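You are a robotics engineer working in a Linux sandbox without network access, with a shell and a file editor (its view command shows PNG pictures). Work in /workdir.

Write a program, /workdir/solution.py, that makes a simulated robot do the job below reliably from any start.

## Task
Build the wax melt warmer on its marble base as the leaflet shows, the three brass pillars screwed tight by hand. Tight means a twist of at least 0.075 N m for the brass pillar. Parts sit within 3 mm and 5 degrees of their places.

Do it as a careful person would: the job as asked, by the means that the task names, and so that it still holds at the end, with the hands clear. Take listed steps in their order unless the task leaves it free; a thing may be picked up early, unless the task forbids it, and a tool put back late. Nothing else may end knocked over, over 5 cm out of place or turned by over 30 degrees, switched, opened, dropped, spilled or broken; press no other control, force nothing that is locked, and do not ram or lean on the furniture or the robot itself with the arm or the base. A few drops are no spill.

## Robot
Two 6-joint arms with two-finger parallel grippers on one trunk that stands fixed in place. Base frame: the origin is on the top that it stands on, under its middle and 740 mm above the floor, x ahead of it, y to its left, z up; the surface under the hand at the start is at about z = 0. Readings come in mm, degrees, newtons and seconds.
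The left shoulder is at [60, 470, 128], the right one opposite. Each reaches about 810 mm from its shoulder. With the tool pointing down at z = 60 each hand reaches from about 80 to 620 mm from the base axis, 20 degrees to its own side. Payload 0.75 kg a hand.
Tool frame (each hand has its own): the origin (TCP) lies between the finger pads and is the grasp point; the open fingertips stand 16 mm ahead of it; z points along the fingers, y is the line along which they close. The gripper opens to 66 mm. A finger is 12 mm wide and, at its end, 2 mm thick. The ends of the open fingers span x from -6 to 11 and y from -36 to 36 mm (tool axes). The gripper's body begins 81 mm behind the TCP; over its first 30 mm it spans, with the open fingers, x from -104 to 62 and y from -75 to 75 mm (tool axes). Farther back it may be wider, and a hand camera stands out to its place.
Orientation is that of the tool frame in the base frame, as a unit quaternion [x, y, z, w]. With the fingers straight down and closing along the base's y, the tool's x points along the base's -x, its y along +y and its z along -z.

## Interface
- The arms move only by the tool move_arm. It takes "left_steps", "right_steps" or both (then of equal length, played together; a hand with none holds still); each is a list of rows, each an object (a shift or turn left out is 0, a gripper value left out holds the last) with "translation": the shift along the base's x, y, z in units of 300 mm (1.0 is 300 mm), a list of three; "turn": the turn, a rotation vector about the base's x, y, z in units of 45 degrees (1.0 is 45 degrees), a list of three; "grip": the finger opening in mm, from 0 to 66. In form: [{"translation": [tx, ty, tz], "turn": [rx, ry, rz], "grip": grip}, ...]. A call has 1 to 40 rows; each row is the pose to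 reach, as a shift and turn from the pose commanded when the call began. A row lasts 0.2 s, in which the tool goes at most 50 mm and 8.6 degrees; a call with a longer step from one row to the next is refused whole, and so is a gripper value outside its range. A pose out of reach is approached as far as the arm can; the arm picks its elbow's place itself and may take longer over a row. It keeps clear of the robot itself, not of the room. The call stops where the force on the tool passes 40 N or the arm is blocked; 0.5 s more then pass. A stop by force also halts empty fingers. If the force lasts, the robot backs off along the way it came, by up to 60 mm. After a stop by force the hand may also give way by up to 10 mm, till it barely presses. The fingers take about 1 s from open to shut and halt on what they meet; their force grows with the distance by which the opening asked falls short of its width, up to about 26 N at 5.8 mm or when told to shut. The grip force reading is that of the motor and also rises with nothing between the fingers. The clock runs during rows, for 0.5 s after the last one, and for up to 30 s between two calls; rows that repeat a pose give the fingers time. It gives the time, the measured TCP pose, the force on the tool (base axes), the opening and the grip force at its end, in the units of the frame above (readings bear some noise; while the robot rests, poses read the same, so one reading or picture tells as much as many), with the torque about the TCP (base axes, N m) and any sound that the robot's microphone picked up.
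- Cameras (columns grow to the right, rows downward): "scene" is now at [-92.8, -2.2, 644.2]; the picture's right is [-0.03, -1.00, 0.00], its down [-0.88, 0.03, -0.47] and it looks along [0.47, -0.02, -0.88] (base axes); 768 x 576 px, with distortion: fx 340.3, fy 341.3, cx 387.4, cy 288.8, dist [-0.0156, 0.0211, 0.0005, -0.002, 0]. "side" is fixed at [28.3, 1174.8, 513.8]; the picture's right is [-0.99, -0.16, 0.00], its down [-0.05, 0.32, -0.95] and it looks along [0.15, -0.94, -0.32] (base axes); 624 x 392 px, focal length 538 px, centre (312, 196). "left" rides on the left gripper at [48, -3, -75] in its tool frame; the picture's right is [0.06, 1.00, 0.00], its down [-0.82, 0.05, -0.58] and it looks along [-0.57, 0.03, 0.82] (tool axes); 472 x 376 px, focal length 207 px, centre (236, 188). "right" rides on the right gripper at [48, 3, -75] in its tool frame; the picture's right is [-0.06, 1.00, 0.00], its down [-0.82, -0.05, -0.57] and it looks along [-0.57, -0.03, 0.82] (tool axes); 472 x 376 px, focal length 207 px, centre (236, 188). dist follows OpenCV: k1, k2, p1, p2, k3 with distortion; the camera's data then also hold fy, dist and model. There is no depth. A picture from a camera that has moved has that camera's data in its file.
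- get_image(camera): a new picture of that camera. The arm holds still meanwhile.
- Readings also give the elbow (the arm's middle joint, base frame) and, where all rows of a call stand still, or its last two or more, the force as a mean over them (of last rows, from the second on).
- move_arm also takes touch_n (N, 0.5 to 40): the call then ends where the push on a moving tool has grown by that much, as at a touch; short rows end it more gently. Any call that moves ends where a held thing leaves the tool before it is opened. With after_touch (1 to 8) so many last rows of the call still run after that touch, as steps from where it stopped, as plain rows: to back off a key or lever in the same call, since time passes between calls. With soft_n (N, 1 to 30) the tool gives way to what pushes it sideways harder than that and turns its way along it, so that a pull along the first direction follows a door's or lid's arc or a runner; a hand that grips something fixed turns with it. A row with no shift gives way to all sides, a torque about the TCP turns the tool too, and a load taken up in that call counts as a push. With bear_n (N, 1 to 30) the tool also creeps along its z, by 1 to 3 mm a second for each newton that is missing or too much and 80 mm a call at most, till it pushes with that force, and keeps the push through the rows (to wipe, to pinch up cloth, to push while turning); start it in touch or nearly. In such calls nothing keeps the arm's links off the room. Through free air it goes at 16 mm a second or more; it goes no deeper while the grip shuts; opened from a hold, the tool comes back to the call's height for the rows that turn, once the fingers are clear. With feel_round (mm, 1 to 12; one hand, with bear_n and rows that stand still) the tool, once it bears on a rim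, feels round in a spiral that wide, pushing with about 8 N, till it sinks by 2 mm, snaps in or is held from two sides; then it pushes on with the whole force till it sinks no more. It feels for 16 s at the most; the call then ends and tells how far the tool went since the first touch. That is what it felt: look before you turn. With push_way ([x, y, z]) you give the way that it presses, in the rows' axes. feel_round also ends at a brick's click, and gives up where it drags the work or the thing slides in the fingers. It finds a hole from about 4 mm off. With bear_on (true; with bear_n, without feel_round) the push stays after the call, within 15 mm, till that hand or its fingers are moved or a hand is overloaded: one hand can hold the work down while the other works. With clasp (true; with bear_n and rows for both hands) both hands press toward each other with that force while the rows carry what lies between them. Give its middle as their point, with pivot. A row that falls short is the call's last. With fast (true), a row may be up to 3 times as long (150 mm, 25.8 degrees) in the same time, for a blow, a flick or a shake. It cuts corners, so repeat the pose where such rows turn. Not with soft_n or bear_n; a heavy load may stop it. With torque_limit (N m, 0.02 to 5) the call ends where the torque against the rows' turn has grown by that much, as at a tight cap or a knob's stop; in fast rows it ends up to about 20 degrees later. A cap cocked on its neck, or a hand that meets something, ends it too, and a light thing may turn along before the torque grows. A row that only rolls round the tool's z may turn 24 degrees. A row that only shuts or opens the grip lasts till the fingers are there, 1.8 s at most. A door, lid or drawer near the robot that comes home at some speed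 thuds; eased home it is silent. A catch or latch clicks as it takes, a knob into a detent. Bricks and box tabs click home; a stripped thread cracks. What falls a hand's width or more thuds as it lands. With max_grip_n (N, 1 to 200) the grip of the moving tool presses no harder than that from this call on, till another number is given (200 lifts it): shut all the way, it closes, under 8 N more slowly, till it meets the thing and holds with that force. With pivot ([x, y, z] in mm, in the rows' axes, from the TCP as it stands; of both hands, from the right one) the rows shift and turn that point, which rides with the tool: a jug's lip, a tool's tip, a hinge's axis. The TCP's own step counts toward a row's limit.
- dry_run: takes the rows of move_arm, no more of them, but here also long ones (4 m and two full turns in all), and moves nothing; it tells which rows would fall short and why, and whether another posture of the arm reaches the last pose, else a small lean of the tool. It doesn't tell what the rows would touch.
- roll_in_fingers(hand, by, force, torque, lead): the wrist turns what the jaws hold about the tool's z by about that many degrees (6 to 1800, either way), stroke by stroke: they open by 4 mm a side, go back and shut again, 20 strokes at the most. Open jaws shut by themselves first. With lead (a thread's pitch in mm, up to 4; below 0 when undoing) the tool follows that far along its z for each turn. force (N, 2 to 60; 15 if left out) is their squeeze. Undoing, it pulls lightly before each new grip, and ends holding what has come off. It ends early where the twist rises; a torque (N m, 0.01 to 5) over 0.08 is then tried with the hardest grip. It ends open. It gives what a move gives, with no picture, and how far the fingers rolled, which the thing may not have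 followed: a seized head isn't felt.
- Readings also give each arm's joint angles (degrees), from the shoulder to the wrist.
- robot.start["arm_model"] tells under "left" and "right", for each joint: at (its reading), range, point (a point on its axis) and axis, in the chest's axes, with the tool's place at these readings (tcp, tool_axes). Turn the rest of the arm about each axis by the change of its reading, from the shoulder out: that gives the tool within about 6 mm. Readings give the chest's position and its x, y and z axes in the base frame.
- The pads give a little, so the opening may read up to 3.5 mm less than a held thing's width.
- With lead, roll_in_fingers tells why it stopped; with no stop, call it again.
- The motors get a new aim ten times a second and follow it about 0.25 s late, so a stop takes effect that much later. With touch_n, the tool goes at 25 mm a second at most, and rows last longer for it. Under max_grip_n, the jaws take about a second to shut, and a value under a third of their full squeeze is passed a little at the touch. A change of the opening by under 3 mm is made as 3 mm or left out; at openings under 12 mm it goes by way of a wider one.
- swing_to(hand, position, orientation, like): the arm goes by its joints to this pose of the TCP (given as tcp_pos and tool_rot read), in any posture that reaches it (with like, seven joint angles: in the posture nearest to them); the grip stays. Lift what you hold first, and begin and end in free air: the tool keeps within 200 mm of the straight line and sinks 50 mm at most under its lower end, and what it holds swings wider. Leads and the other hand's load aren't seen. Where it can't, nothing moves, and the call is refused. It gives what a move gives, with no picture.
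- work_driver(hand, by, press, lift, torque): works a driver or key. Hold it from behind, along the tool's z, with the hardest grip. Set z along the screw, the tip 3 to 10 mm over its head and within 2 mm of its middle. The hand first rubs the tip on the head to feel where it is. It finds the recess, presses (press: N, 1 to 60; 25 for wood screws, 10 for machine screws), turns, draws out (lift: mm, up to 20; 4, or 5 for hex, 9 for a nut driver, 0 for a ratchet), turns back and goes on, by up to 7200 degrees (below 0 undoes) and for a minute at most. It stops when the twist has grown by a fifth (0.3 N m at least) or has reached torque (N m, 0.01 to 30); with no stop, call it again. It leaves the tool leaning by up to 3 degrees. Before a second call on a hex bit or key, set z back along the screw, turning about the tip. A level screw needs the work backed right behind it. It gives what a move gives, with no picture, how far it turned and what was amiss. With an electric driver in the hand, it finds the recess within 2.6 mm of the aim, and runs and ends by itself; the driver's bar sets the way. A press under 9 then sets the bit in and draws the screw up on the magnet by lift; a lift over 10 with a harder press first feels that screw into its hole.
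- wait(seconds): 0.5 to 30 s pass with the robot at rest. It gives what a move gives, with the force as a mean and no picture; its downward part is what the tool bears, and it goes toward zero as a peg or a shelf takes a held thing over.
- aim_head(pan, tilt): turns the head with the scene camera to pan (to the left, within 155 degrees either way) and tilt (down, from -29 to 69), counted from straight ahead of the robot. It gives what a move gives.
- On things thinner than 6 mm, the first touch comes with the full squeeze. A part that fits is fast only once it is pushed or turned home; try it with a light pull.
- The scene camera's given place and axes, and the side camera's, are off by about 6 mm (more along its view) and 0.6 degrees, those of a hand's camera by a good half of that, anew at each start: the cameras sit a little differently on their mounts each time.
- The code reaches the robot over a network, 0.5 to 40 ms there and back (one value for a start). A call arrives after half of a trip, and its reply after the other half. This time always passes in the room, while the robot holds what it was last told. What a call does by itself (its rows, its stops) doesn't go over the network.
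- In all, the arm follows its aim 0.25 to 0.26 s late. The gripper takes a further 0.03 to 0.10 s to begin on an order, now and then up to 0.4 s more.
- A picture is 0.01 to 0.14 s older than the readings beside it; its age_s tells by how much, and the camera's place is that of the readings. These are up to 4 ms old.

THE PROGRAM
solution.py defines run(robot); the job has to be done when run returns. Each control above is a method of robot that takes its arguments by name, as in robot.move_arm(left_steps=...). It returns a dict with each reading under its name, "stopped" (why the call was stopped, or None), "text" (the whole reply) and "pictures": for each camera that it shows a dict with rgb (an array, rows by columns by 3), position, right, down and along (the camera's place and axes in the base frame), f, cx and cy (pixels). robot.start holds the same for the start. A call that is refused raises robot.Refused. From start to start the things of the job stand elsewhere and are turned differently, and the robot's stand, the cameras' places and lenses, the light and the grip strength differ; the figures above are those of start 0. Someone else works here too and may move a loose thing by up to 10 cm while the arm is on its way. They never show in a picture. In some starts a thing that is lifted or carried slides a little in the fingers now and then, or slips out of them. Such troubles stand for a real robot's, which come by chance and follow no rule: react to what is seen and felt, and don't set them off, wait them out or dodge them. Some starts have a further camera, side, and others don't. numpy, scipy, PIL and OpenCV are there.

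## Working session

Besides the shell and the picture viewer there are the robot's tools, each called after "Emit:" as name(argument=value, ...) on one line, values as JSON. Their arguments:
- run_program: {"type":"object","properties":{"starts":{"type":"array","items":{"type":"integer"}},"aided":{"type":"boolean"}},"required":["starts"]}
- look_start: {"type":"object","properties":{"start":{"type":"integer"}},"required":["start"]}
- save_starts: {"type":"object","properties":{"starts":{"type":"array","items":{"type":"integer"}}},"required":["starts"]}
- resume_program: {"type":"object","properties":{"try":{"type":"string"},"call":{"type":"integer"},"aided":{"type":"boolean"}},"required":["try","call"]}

Start 0 reads:
time: 0.0
left_tcp_pos: [347.5, 70.4, 216.0]
left_tool_rot: [0.0, 1.0, 0.005, -0.003]
left_ft_force: [1.0, 0.2, 0.5]
left_wrist_torque: [0.0, 0.04, 0.03]
left_opening: 66.0
left_gripper_force: 0.0
left_joint angles: [54.3, 29.7, 0.0, 49.5, 0.0, 101.6, 54.2]
left_elbow: [177.1, 306.8, 359.0]
right_tcp_pos: [305.1, -179.5, 286.9]
right_tool_rot: [0.0, 1.0, -0.003, -0.003]
right_ft_force: [-0.1, -0.2, -0.1]
right_wrist_torque: [0.03, -0.01, -0.01]
right_opening: 66.0
right_gripper_force: 0.1
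right_joint angles: [49.8, 5.8, 0.0, 71.5, 0.1, 103.3, 49.8]
right_elbow: [117.9, -402.0, 420.9]
chest position: [0.3, 0.0, 128.2]
chest axes: [[1.0, 0.0, 0.0], [0.0, 1.0, 0.0], [0.0, 0.0, 1.0]]
head pan, tilt: [-1.9, 61.9]
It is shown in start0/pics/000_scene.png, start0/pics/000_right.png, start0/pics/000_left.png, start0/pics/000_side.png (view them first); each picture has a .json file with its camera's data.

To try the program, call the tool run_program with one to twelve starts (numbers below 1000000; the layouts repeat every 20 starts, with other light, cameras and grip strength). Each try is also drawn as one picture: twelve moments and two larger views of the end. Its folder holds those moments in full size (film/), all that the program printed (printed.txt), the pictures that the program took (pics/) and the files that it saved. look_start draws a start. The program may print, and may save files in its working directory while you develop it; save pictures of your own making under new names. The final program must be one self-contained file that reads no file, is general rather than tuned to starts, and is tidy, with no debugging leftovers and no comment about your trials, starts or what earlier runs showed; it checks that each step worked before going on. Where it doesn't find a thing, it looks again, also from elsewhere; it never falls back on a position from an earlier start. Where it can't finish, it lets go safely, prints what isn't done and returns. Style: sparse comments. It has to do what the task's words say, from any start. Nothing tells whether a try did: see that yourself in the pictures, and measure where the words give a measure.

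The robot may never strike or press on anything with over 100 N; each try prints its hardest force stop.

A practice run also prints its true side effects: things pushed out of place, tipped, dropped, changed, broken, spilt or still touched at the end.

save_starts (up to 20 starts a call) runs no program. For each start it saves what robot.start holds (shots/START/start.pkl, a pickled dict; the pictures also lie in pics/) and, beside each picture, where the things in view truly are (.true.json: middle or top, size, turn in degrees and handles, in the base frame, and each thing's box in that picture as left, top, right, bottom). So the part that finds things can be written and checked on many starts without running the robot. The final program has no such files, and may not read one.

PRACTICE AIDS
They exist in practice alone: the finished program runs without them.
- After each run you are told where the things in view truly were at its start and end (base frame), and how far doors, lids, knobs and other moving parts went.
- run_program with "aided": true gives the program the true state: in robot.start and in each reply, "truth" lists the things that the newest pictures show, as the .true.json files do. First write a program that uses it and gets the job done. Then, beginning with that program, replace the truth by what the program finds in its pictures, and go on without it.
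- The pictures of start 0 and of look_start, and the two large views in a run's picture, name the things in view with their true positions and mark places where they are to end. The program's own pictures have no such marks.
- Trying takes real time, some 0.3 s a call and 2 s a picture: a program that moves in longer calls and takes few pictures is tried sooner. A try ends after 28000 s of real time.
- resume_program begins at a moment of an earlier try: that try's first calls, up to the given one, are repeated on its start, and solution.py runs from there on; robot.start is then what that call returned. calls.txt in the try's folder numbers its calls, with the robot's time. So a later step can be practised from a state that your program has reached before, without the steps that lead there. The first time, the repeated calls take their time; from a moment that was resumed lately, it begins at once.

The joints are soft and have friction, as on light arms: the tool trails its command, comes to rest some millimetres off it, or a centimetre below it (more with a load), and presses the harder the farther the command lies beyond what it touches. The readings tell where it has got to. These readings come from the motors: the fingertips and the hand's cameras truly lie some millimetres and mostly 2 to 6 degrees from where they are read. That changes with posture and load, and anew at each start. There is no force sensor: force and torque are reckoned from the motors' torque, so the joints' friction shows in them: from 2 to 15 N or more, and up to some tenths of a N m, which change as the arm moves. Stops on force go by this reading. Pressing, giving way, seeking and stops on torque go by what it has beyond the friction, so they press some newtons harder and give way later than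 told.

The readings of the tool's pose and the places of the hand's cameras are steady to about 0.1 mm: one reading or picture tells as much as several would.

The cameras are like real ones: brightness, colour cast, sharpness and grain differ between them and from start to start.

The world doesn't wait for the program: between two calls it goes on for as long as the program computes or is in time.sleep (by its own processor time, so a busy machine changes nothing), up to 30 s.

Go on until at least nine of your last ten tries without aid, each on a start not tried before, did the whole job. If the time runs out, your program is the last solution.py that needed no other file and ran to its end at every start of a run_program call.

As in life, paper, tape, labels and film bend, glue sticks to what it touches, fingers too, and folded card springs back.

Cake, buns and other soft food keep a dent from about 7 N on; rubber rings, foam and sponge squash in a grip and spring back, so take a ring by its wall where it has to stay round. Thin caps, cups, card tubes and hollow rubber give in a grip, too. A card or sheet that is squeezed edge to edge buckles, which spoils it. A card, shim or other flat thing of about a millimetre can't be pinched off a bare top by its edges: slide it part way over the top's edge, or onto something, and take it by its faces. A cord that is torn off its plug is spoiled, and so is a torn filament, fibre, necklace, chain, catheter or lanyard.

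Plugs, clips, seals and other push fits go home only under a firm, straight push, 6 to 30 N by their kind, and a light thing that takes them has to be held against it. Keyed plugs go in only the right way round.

```bash
cd /workdir; ls -laR . | head -50; cat start0/pics/*.json; nproc; free -g; python3 -c "import cv2, scipy, numpy; print(cv2.__version__, scipy.__version__, numpy.__version__)"; pip list 2>/dev/null
```

```text
.:
total 16
drwxr-xr-x  4 agent agent 4096 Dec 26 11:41 .
drwxr-xr-x 22 root  root  4096 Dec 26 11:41 ..
drwxr-xr-x  2 agent agent 4096 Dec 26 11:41 pics
drwxr-xr-x  3 agent agent 4096 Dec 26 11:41 start0

./pics:
total 8
drwxr-xr-x 2 agent agent 4096 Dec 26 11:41 .
drwxr-xr-x 4 agent agent 4096 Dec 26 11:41 ..

./start0:
total 12
drwxr-xr-x 3 agent agent 4096 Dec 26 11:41 .
drwxr-xr-x 4 agent agent 4096 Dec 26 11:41 ..
drwxr-xr-x 2 agent agent 4096 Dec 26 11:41 pics

./start0/pics:
total 1552
drwxr-xr-x 2 agent agent   4096 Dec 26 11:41 .
drwxr-xr-x 3 agent agent   4096 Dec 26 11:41 ..
-rw-r--r-- 1 agent agent    194 Jan  1  1970 000_left.json
-rw-r--r-- 1 agent agent 266041 Jan  1  1970 000_left.png
-rw-r--r-- 1 agent agent    197 Jan  1  1970 000_right.json
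-rw-r--r-- 1 agent agent 286823 Jan  1  1970 000_right.png
-rw-r--r-- 1 agent agent    272 Jan  1  1970 000_scene.json
-rw-r--r-- 1 agent agent 672740 Jan  1  1970 000_scene.png
-rw-r--r-- 1 agent agent    194 Jan  1  1970 000_side.json
-rw-r--r-- 1 agent agent 327881 Jan  1  1970 000_side.png
{"position": [300.6, 66.6, 291.5], "right": [-0.0584, 0.9982, 0.0104], "down": [0.8207, 0.0421, 0.5698], "along": [0.5684, 0.0419, -0.8217], "f": 206.6, "cx": 236.0, "cy": 188.0, "age_s": 0.032}{"position": [257.3, -176.0, 362.4], "right": [0.0595, 0.9982, -0.0078], "down": [0.821, -0.0444, 0.5692], "along": [0.5678, -0.0403, -0.8222], "f": 206.6, "cx": 236.0, "cy": 188.0, "age_s": 0.014}{"position": [-92.8, -2.2, 644.2], "right": [-0.0336, -0.9994, 0.0], "down": [-0.8816, 0.0296, -0.4712], "along": [0.4709, -0.0158, -0.8821], "f": 340.3, "cx": 387.4, "cy": 288.8, "fy": 341.3, "dist": [-0.0156, 0.0211, 0.0005, -0.002, 0], "model": "radial", "age_s": 0.02}{"position": [28.3, 1174.8, 513.8], "right": [-0.9867, -0.1627, 0.0], "down": [-0.052, 0.3152, -0.9476], "along": [0.1542, -0.935, -0.3194], "f": 538.5, "cx": 312.0, "cy": 196.0, "age_s": 0.069}2
               total        used        free      shared  buff/cache   available
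Mem:               3           0           3           0           0           3
Swap:              0           0           0
4.12.0 1.16.1 2.3.5
```

View /workdir/start0/pics/000_scene.png

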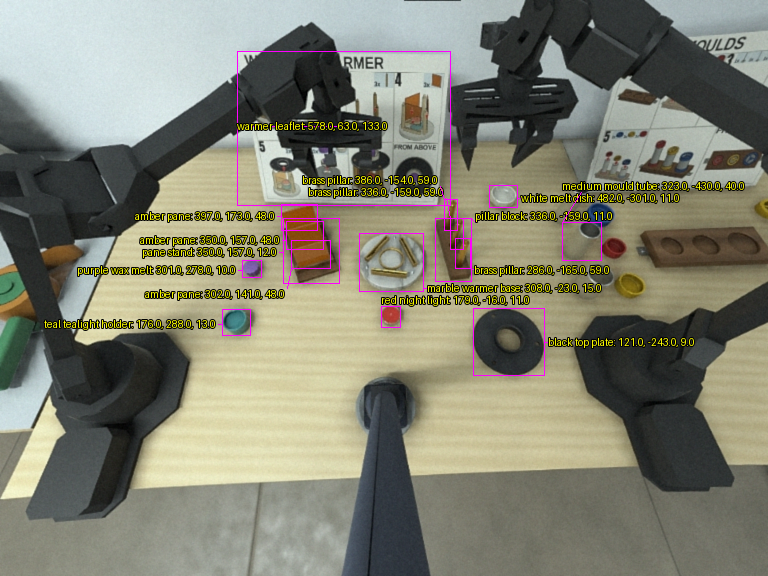

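View /workdir/start0/pics/000_right.png

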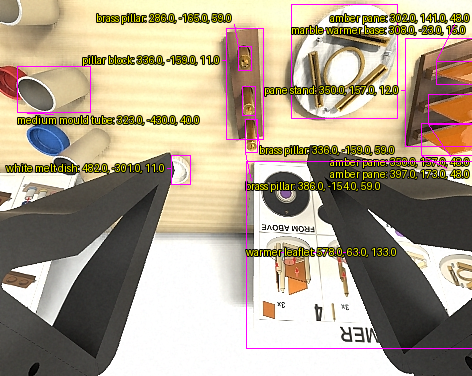

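View /workdir/start0/pics/000_left.png

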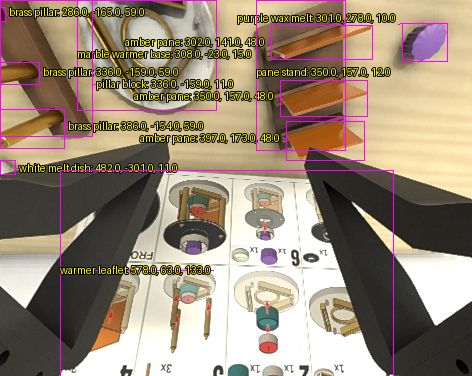

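View /workdir/start0/pics/000_side.png

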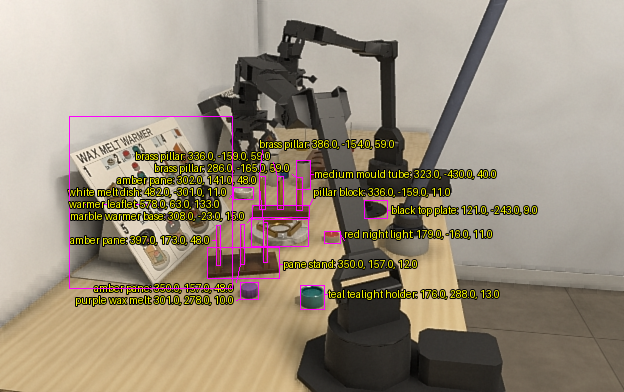

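Emit:
save_starts(starts=[0,1,2,3,4,5,6,7,8,9,10,11,12,13,14,15,16,17,18,19])

```text
shots/0: start.pkl, pics/000_scene.true.json, pics/000_right.true.json, pics/000_left.true.json, pics/000_side.true.json
shots/1: start.pkl, pics/000_scene.true.json, pics/000_right.true.json, pics/000_left.true.json, pics/000_side.true.json
shots/2: start.pkl, pics/000_scene.true.json, pics/000_right.true.json, pics/000_left.true.json, pics/000_side.true.json
shots/3: start.pkl, pics/000_scene.true.json, pics/000_right.true.json, pics/000_left.true.json, pics/000_side.true.json
shots/4: start.pkl, pics/000_scene.true.json, pics/000_right.true.json, pics/000_left.true.json, pics/000_side.true.json
shots/5: start.pkl, pics/000_scene.true.json, pics/000_right.true.json, pics/000_left.true.json, pics/000_side.true.json
shots/6: start.pkl, pics/000_scene.true.json, pics/000_right.true.json, pics/000_left.true.json, pics/000_side.true.json
shots/7: start.pkl, pics/000_scene.true.json, pics/000_right.true.json, pics/000_left.true.json, pics/000_side.true.json
shots/8: start.pkl, pics/000_scene.true.json, pics/000_right.true.json, pics/000_left.true.json, pics/000_side.true.json
shots/9: start.pkl, pics/000_scene.true.json, pics/000_right.true.json, pics/000_left.true.json, pics/000_side.true.json
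shots/10: start.pkl, pics/000_scene.true.json, pics/000_right.true.json, pics/000_left.true.json, pics/000_side.true.json
shots/11: start.pkl, pics/000_scene.true.json, pics/000_right.true.json, pics/000_left.true.json, pics/000_side.true.json
shots/12: start.pkl, pics/000_scene.true.json, pics/000_right.true.json, pics/000_left.true.json, pics/000_side.true.json
shots/13: start.pkl, pics/000_scene.true.json, pics/000_right.true.json, pics/000_left.true.json, pics/000_side.true.json
shots/14: start.pkl, pics/000_scene.true.json, pics/000_right.true.json, pics/000_left.true.json, pics/000_side.true.json
shots/15: start.pkl, pics/000_scene.true.json, pics/000_right.true.json, pics/000_left.true.json, pics/000_side.true.json
shots/16: start.pkl, pics/000_scene.true.json, pics/000_right.true.json, pics/000_left.true.json, pics/000_side.true.json
shots/17: start.pkl, pics/000_scene.true.json, pics/000_right.true.json, pics/000_left.true.json, pics/000_side.true.json
shots/18: start.pkl, pics/000_scene.true.json, pics/000_right.true.json, pics/000_left.true.json, pics/000_side.true.json
shots/19: start.pkl, pics/000_scene.true.json, pics/000_right.true.json, pics/000_left.true.json, pics/000_side.true.json
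```

```bash
cd /workdir; ls shots/0 shots/0/pics; cat shots/0/pics/000_scene.true.json; python3 -c "
import pickle
d=pickle.load(open('shots/0/start.pkl','rb'))
for k,v in d.items():
    if k=='pictures':
        for c,p in v.items(): print(c,{a:(b if a!='rgb' else b.shape) for a,b in p.items()})
    else: print(k,':',v)
"
```

```text
shots/0:
pics
start.pkl

shots/0/pics:
000_left.json
000_left.png
000_left.true.json
000_right.json
000_right.png
000_right.true.json
000_scene.json
000_scene.png
000_scene.true.json
000_side.json
000_side.png
000_side.true.json
{"time_s": 0.0, "things": [{"name": "marble warmer base", "centre": [308.0, -23.0, 15.0], "size": [140.0, 140.0, 30.0], "yaw": -100.0, "tilt": 0, "foot_top_z": [0.0, 30.0], "box": [359, 233, 423, 291]}, {"name": "teal tealight holder", "centre": [176.0, 288.0, 13.0], "size": [46.0, 46.0, 26.0], "yaw": 151.0, "tilt": 0, "foot_top_z": [0.0, 26.0], "box": [222, 309, 250, 335]}, {"name": "red night light", "centre": [179.0, -16.0, 11.0], "size": [38.0, 38.0, 21.0], "yaw": -87.0, "tilt": 0, "foot_top_z": [0.0, 21.0], "box": [381, 306, 400, 327]}, {"name": "amber pane", "centre": [302.0, 141.0, 48.0], "size": [68.0, 3.0, 76.0], "yaw": -72.0, "tilt": 0, "foot_top_z": [10.0, 86.0], "box": [291, 240, 330, 268]}, {"name": "amber pane", "centre": [350.0, 157.0, 48.0], "size": [68.0, 3.0, 76.0], "yaw": -72.0, "tilt": 0, "foot_top_z": [10.0, 86.0], "box": [286, 221, 323, 249]}, {"name": "amber pane", "centre": [397.0, 173.0, 48.0], "size": [68.0, 3.0, 76.0], "yaw": -72.0, "tilt": 0, "foot_top_z": [10.0, 86.0], "box": [281, 204, 317, 230]}, {"name": "black top plate", "centre": [121.0, -243.0, 9.0], "size": [135.0, 136.0, 17.0], "yaw": -70.0, "tilt": 0, "foot_top_z": [0.0, 17.0], "box": [473, 308, 544, 375]}, {"name": "white melt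 dish", "centre": [482.0, -301.0, 11.0], "size": [60.0, 60.0, 22.0], "yaw": -11.0, "tilt": 0, "foot_top_z": [0.0, 23.0], "box": [489, 185, 517, 207]}, {"name": "purple wax melt", "centre": [301.0, 278.0, 10.0], "size": [33.0, 33.0, 20.0], "yaw": 155.0, "tilt": 0, "foot_top_z": [0.0, 20.0], "box": [242, 260, 261, 277]}, {"name": "brass pillar", "centre": [286.0, -165.0, 59.0], "size": [14.0, 14.0, 105.0], "yaw": -84.0, "tilt": 0, "foot_top_z": [6.0, 111.0], "box": [455, 238, 470, 268]}, {"name": "brass pillar", "centre": [336.0, -159.0, 59.0], "size": [14.0, 14.0, 105.0], "yaw": -84.0, "tilt": 0, "foot_top_z": [6.0, 111.0], "box": [450, 218, 463, 249]}, {"name": "brass pillar", "centre": [386.0, -154.0, 59.0], "size": [14.0, 14.0, 105.0], "yaw": -84.0, "tilt": 0, "foot_top_z": [6.0, 111.0], "box": [444, 199, 457, 230]}, {"name": "pane stand", "centre": [350.0, 157.0, 12.0], "size": [90.0, 150.0, 24.0], "yaw": -72.0, "tilt": 0, "foot_top_z": [0.0, 24.0], "box": [283, 218, 339, 283]}, {"name": "warmer leaflet", "centre": [578.0, 63.0, 133.0], "size": [420.0, 193.0, 265.0], "yaw": -94.0, "tilt": 0, "foot_top_z": [0.0, 265.0], "box": [237, 51, 450, 205]}, {"name": "pillar block", "centre": [336.0, -159.0, 11.0], "size": [42.0, 150.0, 22.0], "yaw": -84.0, "tilt": 0, "foot_top_z": [0.0, 22.0], "box": [435, 218, 471, 281]}, {"name": "medium mould tube", "centre": [323.0, -430.0, 40.0], "size": [43.0, 43.0, 80.0], "yaw": -90.0, "tilt": 0, "foot_top_z": [0.0, 80.0], "box": [562, 222, 601, 260]}]}stopped : None
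text : time: 0.0
left_tcp_pos: [347.5, 70.4, 216.0]
left_tool_rot: [0.0, 1.0, 0.005, -0.003]
left_ft_force: [1.0, 0.2, 0.5]
left_wrist_torque: [0.0, 0.04, 0.03]
left_opening: 66.0
left_gripper_force: 0.0
left_joint angles: [54.3, 29.7, 0.0, 49.5, 0.0, 101.6, 54.2]
left_elbow: [177.1, 306.8, 359.0]
right_tcp_pos: [305.1, -179.5, 286.9]
right_tool_rot: [0.0, 1.0, -0.003, -0.003]
right_ft_force: [-0.1, -0.2, -0.1]
right_wrist_torque: [0.03, -0.01, -0.01]
right_opening: 66.0
right_gripper_force: 0.1
right_joint angles: [49.8, 5.8, 0.0, 71.5, 0.1, 103.3, 49.8]
right_elbow: [117.9, -402.0, 420.9]
chest position: [0.3, 0.0, 128.2]
chest axes: [[1.0, 0.0, 0.0], [0.0, 1.0, 0.0], [0.0, 0.0, 1.0]]
head pan, tilt: [-1.9, 61.9]
time : 0.0
left_tcp_pos : [347.5, 70.4, 216.0]
left_tool_rot : [0.0, 1.0, 0.005, -0.003]
left_ft_force : [1.0, 0.2, 0.5]
left_wrist_torque : [0.0, 0.04, 0.03]
left_opening : 66.0
left_gripper_force : 0.0
left_joint angles : [54.3, 29.7, 0.0, 49.5, 0.0, 101.6, 54.2]
left_elbow : [177.1, 306.8, 359.0]
right_tcp_pos : [305.1, -179.5, 286.9]
right_tool_rot : [0.0, 1.0, -0.003, -0.003]
right_ft_force : [-0.1, -0.2, -0.1]
right_wrist_torque : [0.03, -0.01, -0.01]
right_opening : 66.0
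right_gripper_force : 0.1
right_joint angles : [49.8, 5.8, 0.0, 71.5, 0.1, 103.3, 49.8]
right_elbow : [117.9, -402.0, 420.9]
chest position : [0.3, 0.0, 128.2]
chest axes : [[1.0, 0.0, 0.0], [0.0, 1.0, 0.0], [0.0, 0.0, 1.0]]
head pan, tilt : [-1.9, 61.9]
scene {'position': array([-92.8,  -2.2, 644.2]), 'right': array([-0.0336, -0.9994,  0.    ]), 'down': array([-0.8816,  0.0296, -0.4712]), 'along': array([ 0.4709, -0.0158, -0.8821]), 'f': 340.3, 'cx': 387.4, 'cy': 288.8, 'fy': 341.3, 'dist': array([-0.0156,  0.0211,  0.0005, -0.002 ,  0.    ]), 'model': 'radial', 'age_s': 0.02, 'rgb': (576, 768, 3)}
right {'position': array([ 257.3, -176. ,  362.4]), 'right': array([ 0.0595,  0.9982, -0.0078]), 'down': array([ 0.821 , -0.0444,  0.5692]), 'along': array([ 0.5678, -0.0403, -0.8222]), 'f': 206.6, 'cx': 236.0, 'cy': 188.0, 'age_s': 0.014, 'rgb': (376, 472, 3)}
left {'position': array([300.6,  66.6, 291.5]), 'right': array([-0.0584,  0.9982,  0.0104]), 'down': array([0.8207, 0.0421, 0.5698]), 'along': array([ 0.5684,  0.0419, -0.8217]), 'f': 206.6, 'cx': 236.0, 'cy': 188.0, 'age_s': 0.032, 'rgb': (376, 472, 3)}
side {'position': array([  28.3, 1174.8,  513.8]), 'right': array([-0.9867, -0.1627,  0.    ]), 'down': array([-0.052 ,  0.3152, -0.9476]), 'along': array([ 0.1542, -0.935 , -0.3194]), 'f': 538.5, 'cx': 312.0, 'cy': 196.0, 'age_s': 0.069, 'rgb': (392, 624, 3)}
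arm_model : {'left': {'at': [54.27, 29.68, 0.0, 49.46, -0.02, 101.62, 54.17], 'range': [[-175.0, 175.0], [-104.0, 70.0], [0.0, 0.0], [2.0, 178.0], [-175.0, 175.0], [-105.0, 126.0], [-175.0, 175.0]], 'point': [[60.0, 470.0, -48.0], [60.0, 470.0, 0.0], [60.0, 470.0, 0.0], [177.0, 307.4, 231.2], [291.7, 148.0, 268.9], [349.0, 68.3, 287.7], [348.2, 69.4, 183.0]], 'axis': [[0.0, 0.0, -1.0], [0.8118, 0.584, 0.0], [0.0, 0.0, 0.0], [0.8118, 0.584, 0.0], [-0.5735, 0.7972, -0.1884], [0.8117, 0.584, 0.0003], [0.0075, -0.011, 0.9999]], 'slides': [False, False, False, False, False, False, False], 'tcp': [347.6, 70.4, 88.0], 'tool_axes': [[-1.0, 0.0008, 0.0068], [0.0009, 0.9999, 0.011], [-0.0067, 0.011, -0.9999]]}, 'right': {'at': [49.8, 5.77, 0.0, 71.51, 0.11, 103.31, 49.75], 'range': [[-175.0, 175.0], [-104.0, 70.0], [0.0, 0.0], [2.0, 178.0], [-175.0, 175.0], [-105.0, 126.0], [-175.0, 175.0]], 'point': [[60.0, -470.0, -48.0], [60.0, -470.0, 0.0], [60.0, -470.0, 0.0], [117.7, -401.7, 292.5], [243.6, -252.7, 336.6], [306.6, -178.2, 358.6], [305.7, -178.9, 253.9]], 'axis': [[0.0, 0.0, 1.0], [-0.7638, 0.6454, 0.0], [0.0, 0.0, 0.0], [-0.7638, 0.6454, 0.0], [0.6296, 0.7451, 0.2202], [-0.7641, 0.6451, 0.0019], [-0.008, -0.0066, -0.9999]], 'slides': [False, False, False, False, False, False, False], 'tcp': [305.0, -179.5, 158.9], 'tool_axes': [[-1.0, -0.0005, 0.0073], [-0.0005, 1.0, -0.0066], [-0.0072, -0.0066, -1.0]]}}
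```

```bash
cd /workdir; mkdir -p v; cat > mont.py <<'E'
import sys, cv2, numpy as np
def mont(ims, cols, scale=1.0):
    h=max(i.shape[0] for i in ims); w=max(i.shape[1] for i in ims)
    rows=(len(ims)+cols-1)//cols
    M=np.zeros((rows*h,cols*w,3),np.uint8)
    for k,i in enumerate(ims):
        M[(k//cols)*h:(k//cols)*h+i.shape[0],(k%cols)*w:(k%cols)*w+i.shape[1]]=i
    if scale!=1: M=cv2.resize(M,None,fx=scale,fy=scale,interpolation=cv2.INTER_CUBIC if scale>1 else cv2.INTER_AREA)
    return M
if __name__=='__main__':
    out,cols,scale=sys.argv[1],int(sys.argv[2]),float(sys.argv[3])
    ims=[]
    for f in sys.argv[4:]:
        i=cv2.imread(f); cv2.putText(i,f.split('/')[-1][:-4],(3,12),0,0.45,(0,0,255),1); ims.append(i)
    cv2.imwrite(out,mont(ims,cols,scale))
E
python3 -c "
from mont import *
for k in range(2):
    ims=[cv2.imread(f'shots/{s}/pics/000_scene.png')[20:420,100:700] for s in range(k*9,k*9+9)]
    cv2.imwrite(f'v/m{k}.png',mont(ims,3))
import json
for s in range(20):
    d=json.load(open(f'shots/{s}/pics/000_scene.true.json'))
    print(s,'; '.join(f\"{t['name']} {[int(c) for c in t['centre'][:2]]} {int(t['yaw'])}\" for t in d['things']))
"
```

```text
0 marble warmer base [308, -23] -100; teal tealight holder [176, 288] 151; red night light [179, -16] -87; amber pane [302, 141] -72; amber pane [350, 157] -72; amber pane [397, 173] -72; black top plate [121, -243] -70; white melt dish [482, -301] -11; purple wax melt [301, 278] 155; brass pillar [286, -165] -84; brass pillar [336, -159] -84; brass pillar [386, -154] -84; pane stand [350, 157] -72; warmer leaflet [578, 63] -94; pillar block [336, -159] -84; medium mould tube [323, -430] -90
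1 marble warmer base [342, 120] -88; teal tealight holder [336, 390] -98; red night light [228, 211] 175; amber pane [306, 280] -95; amber pane [356, 275] -95; amber pane [406, 271] -95; black top plate [402, -145] 56; white melt dish [484, 114] 124; purple wax melt [489, 210] -167; brass pillar [376, 8] -98; brass pillar [425, 1] -98; brass pillar [475, -6] -98; pillar block [425, 1] -98; pane stand [356, 275] -95; medium mould tube [373, -280] -90; wide mould tube [278, -280] -90
2 marble warmer base [360, -58] -178; teal tealight holder [195, 305] -130; red night light [417, 195] -94; amber pane [235, 109] -101; amber pane [284, 99] -101; amber pane [333, 90] -101; black top plate [291, -355] -83; white melt dish [459, -275] 163; purple wax melt [467, 287] 132; brass pillar [284, -172] -96; brass pillar [333, -177] -96; brass pillar [383, -182] -96; pane stand [284, 99] -101; medium mould tube [373, -480] -90; slim mould tube [468, -480] -90; wide mould tube [278, -480] -90
3 marble warmer base [367, 40] 10; teal tealight holder [390, 436] 77; red night light [199, 130] -129; amber pane [281, 202] -89; amber pane [331, 203] -89; amber pane [381, 204] -89; black top plate [156, -229] -171; white melt dish [345, -251] -130; purple wax melt [339, 291] 91; brass pillar [275, -125] -91; brass pillar [325, -126] -91; brass pillar [375, -127] -91; pillar block [325, -126] -91; pane stand [331, 203] -89; warmer leaflet [600, 34] -89; medium mould tube [323, -380] -90
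4 marble warmer base [403, 93] -92; teal tealight holder [440, 366] 49; red night light [133, 355] -93; amber pane [296, 247] -95; amber pane [346, 242] -95; amber pane [395, 238] -95; black top plate [359, -193] -178; white melt dish [238, 92] 15; purple wax melt [513, 330] -10; brass pillar [358, -75] -91; brass pillar [408, -76] -91; brass pillar [458, -77] -91; pane stand [346, 242] -95; pillar block [408, -76] -91; medium mould tube [373, -330] -90; wide mould tube [278, -330] -90
5 marble warmer base [280, 33] -88; teal tealight holder [244, 417] 80; red night light [506, 315] -78; amber pane [230, 172] -79; amber pane [279, 181] -79; amber pane [328, 191] -79; black top plate [306, -227] 107; white melt dish [444, -222] 105; purple wax melt [415, 212] -27; brass pillar [341, -93] -88; brass pillar [391, -92] -88; brass pillar [441, -90] -88; pillar block [391, -92] -88; pane stand [279, 181] -79; warmer leaflet [597, 3] -91; medium mould tube [323, -380] -90
6 marble warmer base [344, 127] -80; teal tealight holder [191, 368] -70; red night light [214, 455] 174; amber pane [327, 331] -102; amber pane [376, 321] -102; amber pane [425, 311] -102; black top plate [241, -146] -94; white melt dish [560, -156] -121; purple wax melt [391, 465] 39; brass pillar [254, -14] -88; brass pillar [304, -12] -88; brass pillar [354, -11] -88; pane stand [376, 321] -102; pillar block [304, -12] -88; warmer leaflet [620, 127] -84; wide mould tube [278, -280] -90
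7 marble warmer base [367, 24] -173; teal tealight holder [269, 346] -144; red night light [575, 354] -142; amber pane [268, 230] -98; amber pane [318, 224] -98; amber pane [367, 217] -98; black top plate [139, -5] -4; white melt dish [236, -172] 155; purple wax melt [446, 243] -121; brass pillar [387, -116] -108; brass pillar [435, -132] -108; brass pillar [482, -148] -108; pane stand [318, 224] -98; pillar block [435, -132] -108; medium mould tube [373, -380] -90; warmer leaflet [637, 78] -88
8 marble warmer base [297, 82] -100; teal tealight holder [277, 348] -77; red night light [421, 7] 119; amber pane [207, 248] -93; amber pane [257, 246] -93; amber pane [307, 244] -93; black top plate [349, -219] -92; white melt dish [484, -217] -123; purple wax melt [396, 256] 9; brass pillar [235, -56] -93; brass pillar [285, -58] -93; brass pillar [335, -61] -93; pillar block [285, -58] -93; pane stand [257, 246] -93; medium mould tube [323, -330] -90; wide mould tube [228, -330] -90
9 marble warmer base [364, 34] -71; teal tealight holder [193, 91] 98; red night light [185, 251] 49; amber pane [291, 201] -86; amber pane [340, 205] -86; amber pane [390, 208] -86; black top plate [145, -211] 82; white melt dish [528, -279] 140; purple wax melt [483, 301] -152; brass pillar [293, -98] -95; brass pillar [342, -102] -95; brass pillar [392, -106] -95; pane stand [340, 205] -86; pillar block [342, -102] -95; warmer leaflet [607, 2] -81; wide mould tube [278, -380] -90
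10 marble warmer base [302, 63] -87; teal tealight holder [237, 382] 20; red night light [419, 144] 150; amber pane [237, 220] -56; amber pane [279, 248] -56; amber pane [320, 277] -56; black top plate [310, -186] 99; white melt dish [473, -164] 6; purple wax melt [413, 214] -85; brass pillar [276, -65] -89; brass pillar [326, -64] -89; brass pillar [376, -63] -89; slim mould tube [418, -330] -90; pillar block [326, -64] -89; medium mould tube [323, -330] -90; pane stand [279, 248] -56
11 marble warmer base [405, 27] -79; teal tealight holder [582, 390] -112; red night light [119, 302] -25; amber pane [259, 212] -98; amber pane [309, 206] -98; amber pane [358, 199] -98; black top plate [206, -134] -112; white melt dish [446, -256] 169; purple wax melt [486, 247] 17; brass pillar [366, -141] -90; brass pillar [416, -141] -90; brass pillar [466, -141] -90; pillar block [416, -141] -90; pane stand [309, 206] -98; medium mould tube [373, -380] -90; wide mould tube [278, -380] -90
12 marble warmer base [379, 67] -83; teal tealight holder [147, 64] 41; red night light [416, 330] -72; amber pane [268, 230] -94; amber pane [318, 227] -94; amber pane [368, 224] -94; black top plate [242, -212] 176; white melt dish [445, -171] 11; purple wax melt [484, 430] 105; brass pillar [377, -89] -79; brass pillar [426, -79] -79; brass pillar [475, -69] -79; pillar block [426, -79] -79; medium mould tube [373, -330] -90; pane stand [318, 227] -94; wide mould tube [278, -330] -90
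13 marble warmer base [318, -36] 175; teal tealight holder [410, 225] 19; red night light [198, 166] -6; amber pane [274, 114] -92; amber pane [324, 112] -92; amber pane [374, 110] -92; black top plate [140, -228] -141; white melt dish [397, -288] 26; purple wax melt [436, 290] 106; brass pillar [327, -194] -79; brass pillar [376, -185] -79; brass pillar [425, -175] -79; pane stand [324, 112] -92; warmer leaflet [599, -6] -90; medium mould tube [323, -430] -90; slim mould tube [418, -430] -90
14 marble warmer base [318, -20] -90; teal tealight holder [187, 15] 93; red night light [119, 196] -10; amber pane [284, 151] -108; amber pane [331, 136] -108; amber pane [379, 120] -108; black top plate [274, -282] -172; white melt dish [437, -1] 6; purple wax melt [319, 360] 11; brass pillar [171, -161] -86; brass pillar [221, -157] -86; brass pillar [271, -154] -86; pane stand [331, 136] -108; slim mould tube [418, -430] -90; medium mould tube [323, -430] -90; wide mould tube [228, -430] -90
15 marble warmer base [361, -73] -83; teal tealight holder [426, 228] -151; red night light [485, -81] 5; amber pane [246, 135] -111; amber pane [293, 117] -111; amber pane [340, 99] -111; black top plate [157, -317] -56; white melt dish [319, -343] 88; purple wax melt [504, 280] 171; brass pillar [384, -214] -90; brass pillar [434, -214] -90; brass pillar [484, -214] -90; pane stand [293, 117] -111; medium mould tube [373, -480] -90; wide mould tube [278, -480] -90; slim mould tube [468, -480] -90
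16 marble warmer base [382, 97] 1; teal tealight holder [190, 392] -64; red night light [512, 457] -161; amber pane [368, 270] -89; amber pane [418, 271] -89; amber pane [468, 271] -89; black top plate [200, -184] -7; white melt dish [434, -125] -73; purple wax melt [458, 372] 146; brass pillar [236, -62] -86; brass pillar [286, -59] -86; brass pillar [335, -55] -86; pillar block [286, -59] -86; medium mould tube [373, -330] -90; pane stand [418, 271] -89; wide mould tube [278, -330] -90
17 marble warmer base [303, 45] -83; teal tealight holder [467, 370] 2; red night light [303, 358] -118; amber pane [243, 197] -62; amber pane [287, 220] -62; amber pane [332, 244] -62; black top plate [259, -245] -75; white melt dish [400, -176] 108; purple wax melt [413, 162] -101; brass pillar [235, -93] -83; brass pillar [285, -87] -83; brass pillar [335, -80] -83; pane stand [287, 220] -62; pillar block [285, -87] -83; warmer leaflet [586, 6] -89; medium mould tube [323, -380] -90
18 marble warmer base [416, 25] -102; teal tealight holder [342, 354] -73; red night light [258, -27] 57; amber pane [278, 228] -112; amber pane [324, 209] -112; amber pane [370, 190] -112; black top plate [265, -228] -59; white melt dish [615, -260] -28; purple wax melt [493, 316] -108; brass pillar [318, -98] -90; brass pillar [368, -98] -90; brass pillar [418, -98] -90; pillar block [368, -98] -90; pane stand [324, 209] -112; medium mould tube [373, -380] -90; wide mould tube [278, -380] -90
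19 marble warmer base [344, 85] -101; teal tealight holder [124, 233] -59; red night light [205, 34] 138; amber pane [306, 230] -87; amber pane [356, 232] -87; amber pane [406, 235] -87; black top plate [287, -199] -12; white melt dish [527, -234] -177; purple wax melt [383, 452] 161; brass pillar [270, -59] -87; brass pillar [320, -56] -87; brass pillar [369, -53] -87; pillar block [320, -56] -87; pane stand [356, 232] -87; medium mould tube [323, -330] -90; slim mould tube [418, -330] -90
```

View /workdir/v/m0.png

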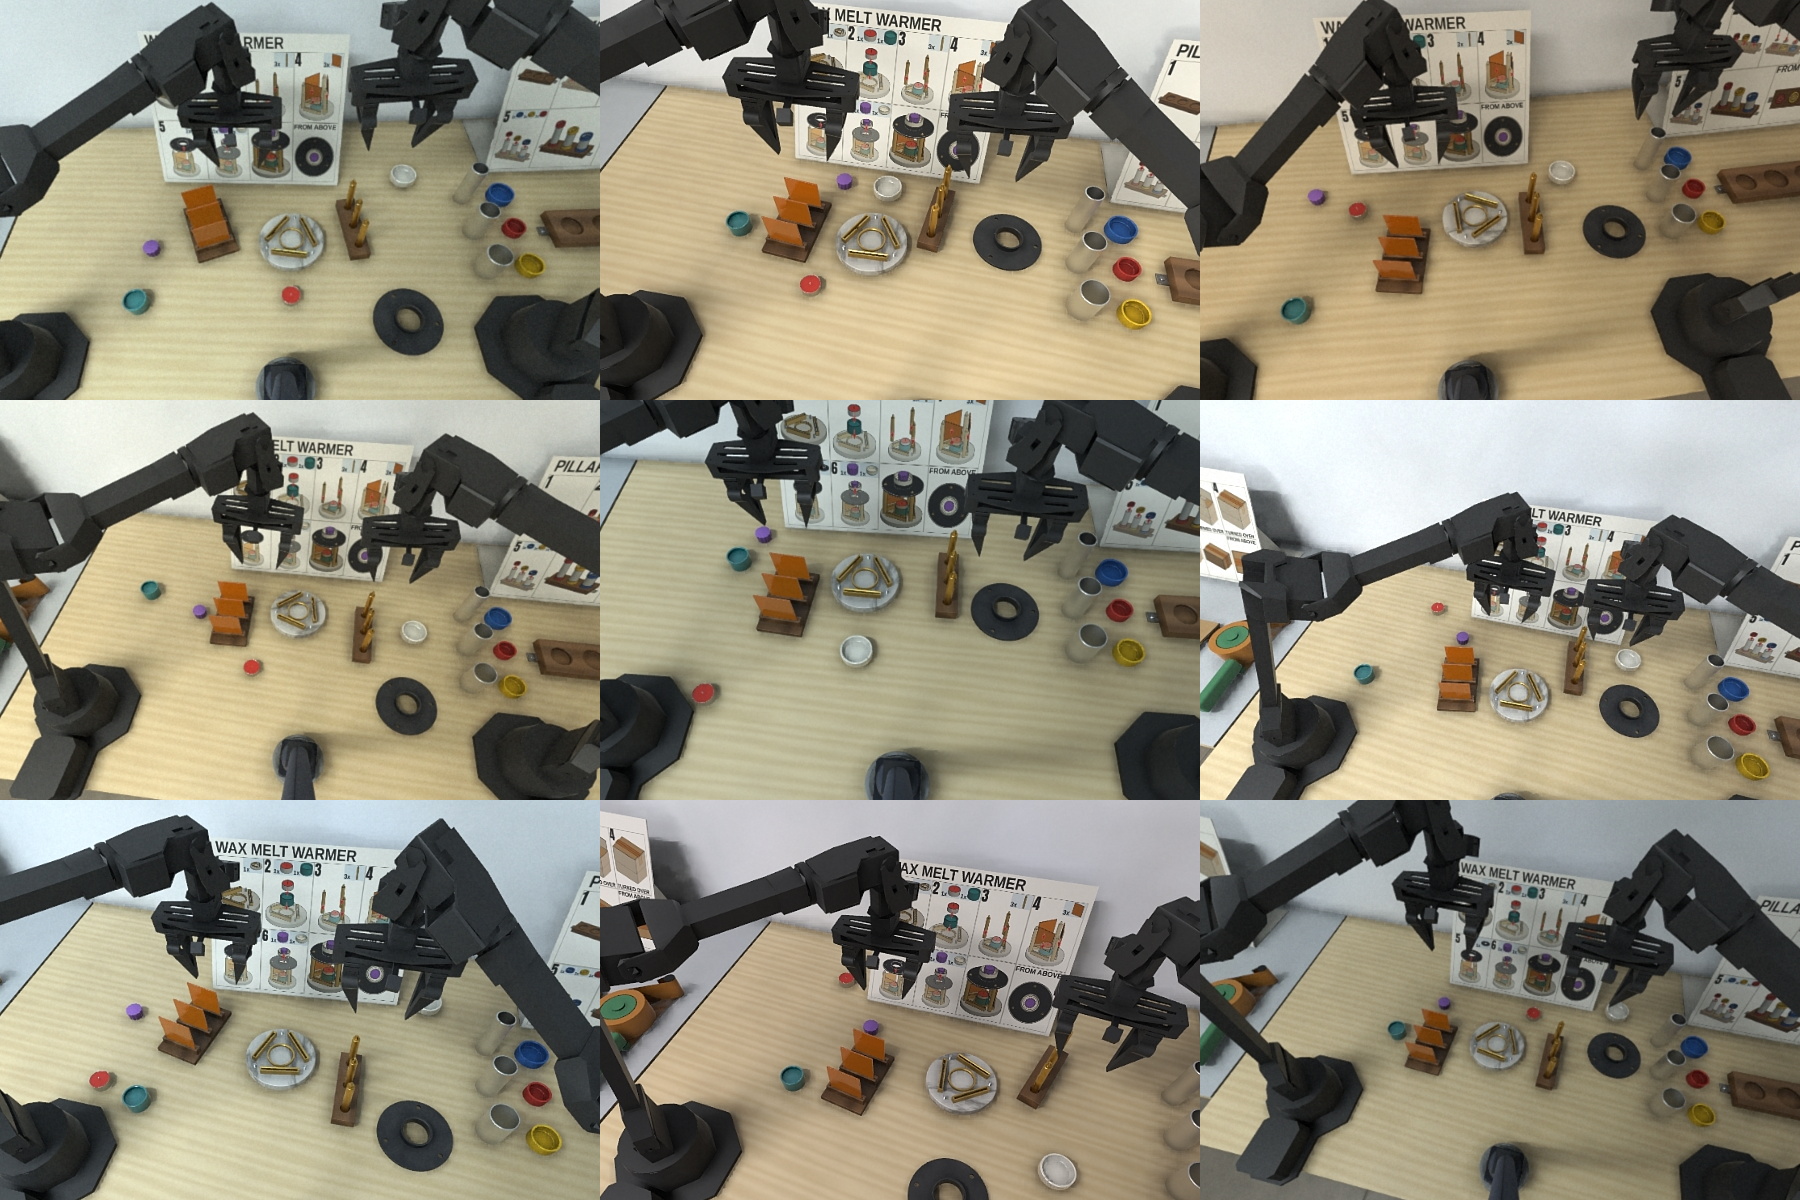

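View /workdir/v/m1.png

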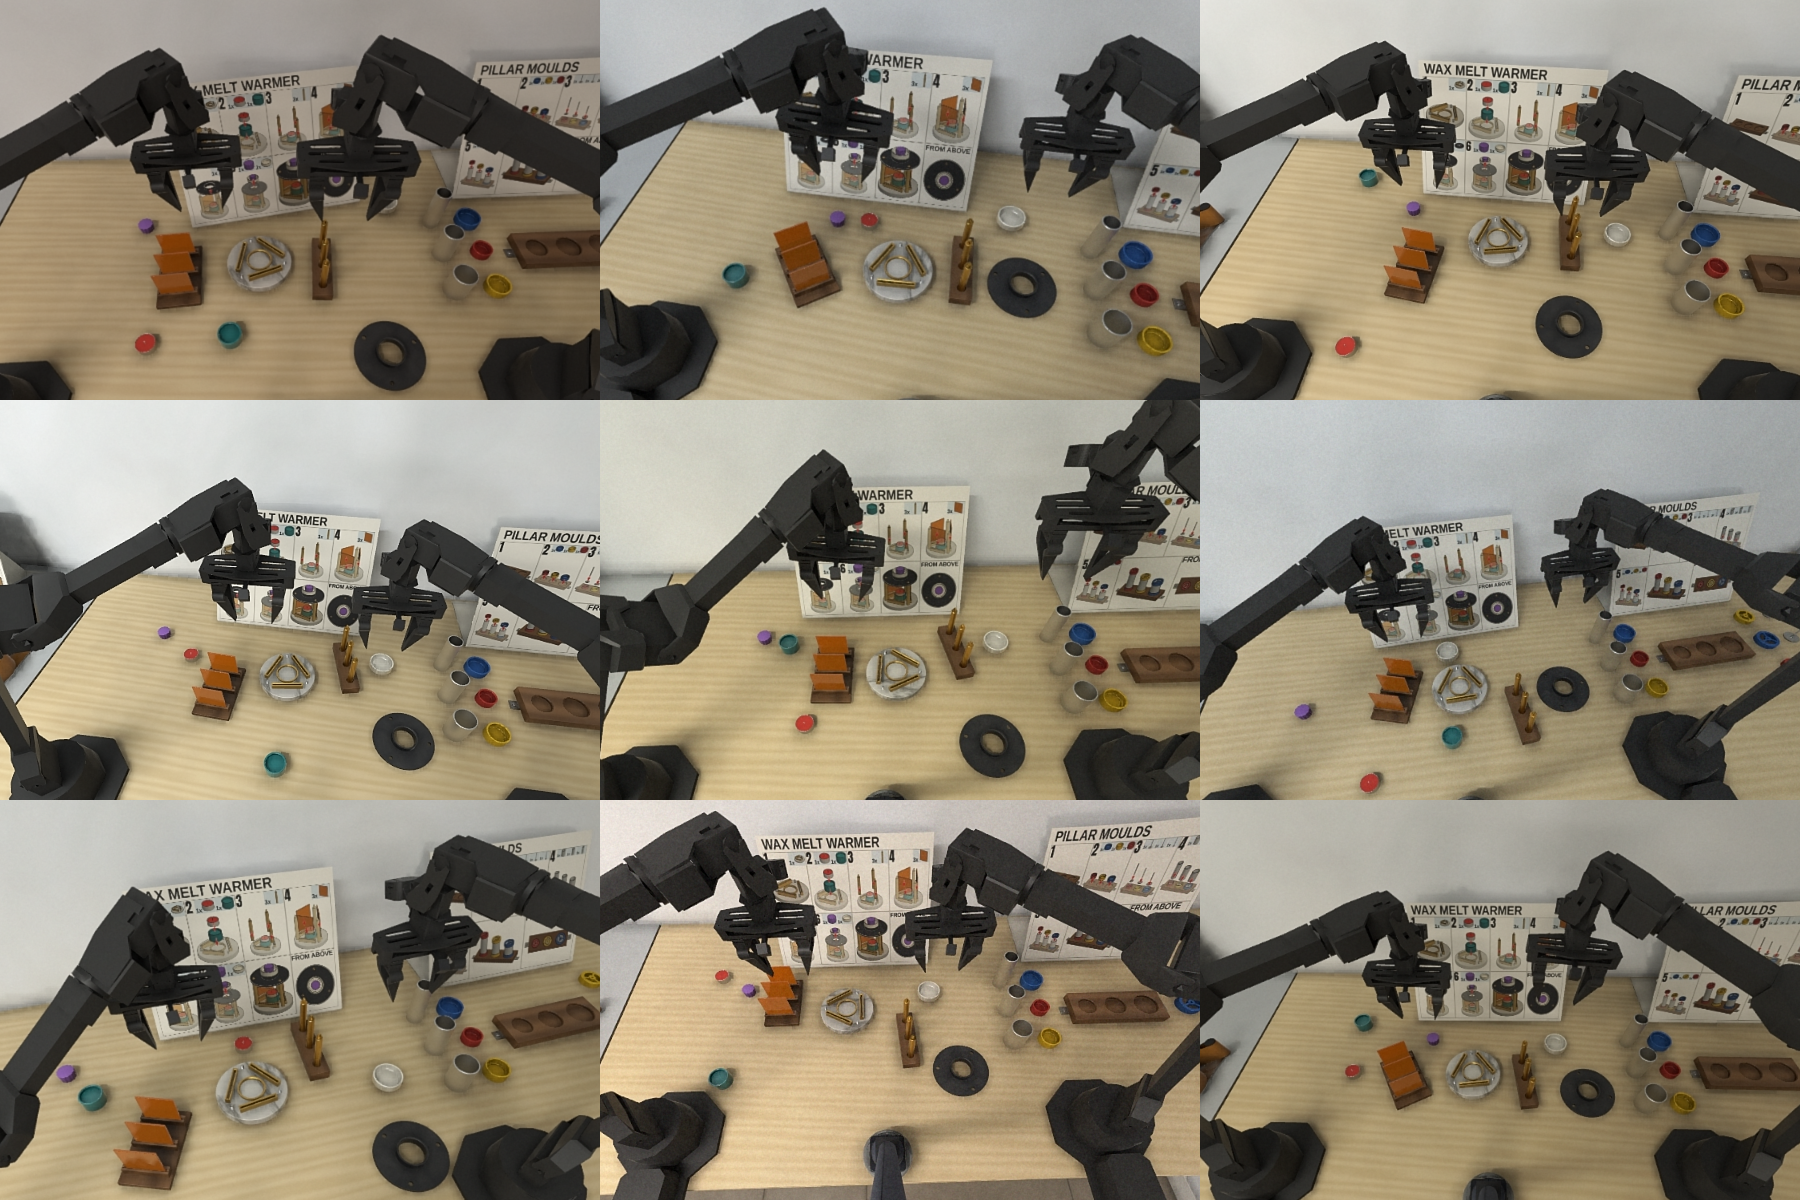

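```bash
cd /workdir; cat > solution.py <<'E'
import numpy as np, pickle
from scipy.spatial.transform import Rotation as Ro
DOWN = np.diag([-1.,1,-1])
def rv(v): return Ro.from_rotvec(np.radians(v)).as_matrix()
class Arm:
    def __init__(s, robot, h):
        s.r=robot; s.h=h
        s.p=np.array(robot.start[h+'_tcp_pos'],float); s.R=Ro.from_quat(robot.start[h+'_tool_rot']).as_matrix()
    def go(s,p,R=None,grip=None,step=30,**k):
        p=np.array(p,float); R=s.R if R is None else R
        d=p-s.p; w=Ro.from_matrix(R@s.R.T).as_rotvec(degrees=True)
        n=int(max(1,np.ceil(np.linalg.norm(d)/step),np.ceil(np.linalg.norm(w)/8)))
        rows=[dict(translation=list(d*(i+1)/n/300),turn=list(w*(i+1)/n/45)) for i in range(n)]
        if grip is not None:
            for r in rows: r['grip']=grip
        rows+= [rows[-1]]*2
        o=s.r.move_arm(**{s.h+'_steps':rows},**k)
        s.p=p; s.R=R
        Rm=Ro.from_quat(o[s.h+'_tool_rot']).as_matrix()
        print(s.h,'cmd',p.round(1),'err',(np.array(o[s.h+'_tcp_pos'])-p).round(1),Ro.from_matrix(Rm@R.T).as_rotvec(degrees=True).round(1),o[s.h+'_ft_force'],o['stopped'],list(o.get('pictures',{})))
        return o
def run(robot):
    L=Arm(robot,'left'); Rr=Arm(robot,'right')
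    o=Rr.go([250,-350,250],DOWN)
    print(o['text']); print(o.keys())
    Rt=rv([0,-19,0])@DOWN
    for y in (170,63,-40):
        for (x,z) in ((500,235),(440,150)):
            L.go([x,y,z],Rt)
            o=robot.get_image(camera='left')
    print(o['text']); print(o.keys())
    L.go([350,0,220],DOWN)
    for p in ([330,-23,120],[320,-23,70]):
        L.go(p,DOWN); robot.get_image(camera='left')
    L.go([330,0,200],DOWN)
    L.go([280,157,130],DOWN); robot.get_image(camera='left')
    L.go([250,288,150],DOWN); 
    L.go([176,288,60],DOWN); robot.get_image(camera='left')
    L.go([200,350,250],DOWN)
    Rr.go([280,-165,160],DOWN); robot.get_image(camera='right')
    Rr.go([130,-243,100],DOWN); robot.get_image(camera='right')
    Rr.go([130,-243,50],DOWN); robot.get_image(camera='right')
    Rr.go([250,-300,220],DOWN)
    Rr.go([482,-301,180],DOWN)
    Rr.go([482,-301,60],DOWN); robot.get_image(camera='right')
    Rr.go([482,-301,180],DOWN)
    Rr.go([200,-350,250],DOWN)
    robot.get_image(camera='scene')
E
```

```text
(no output)
```

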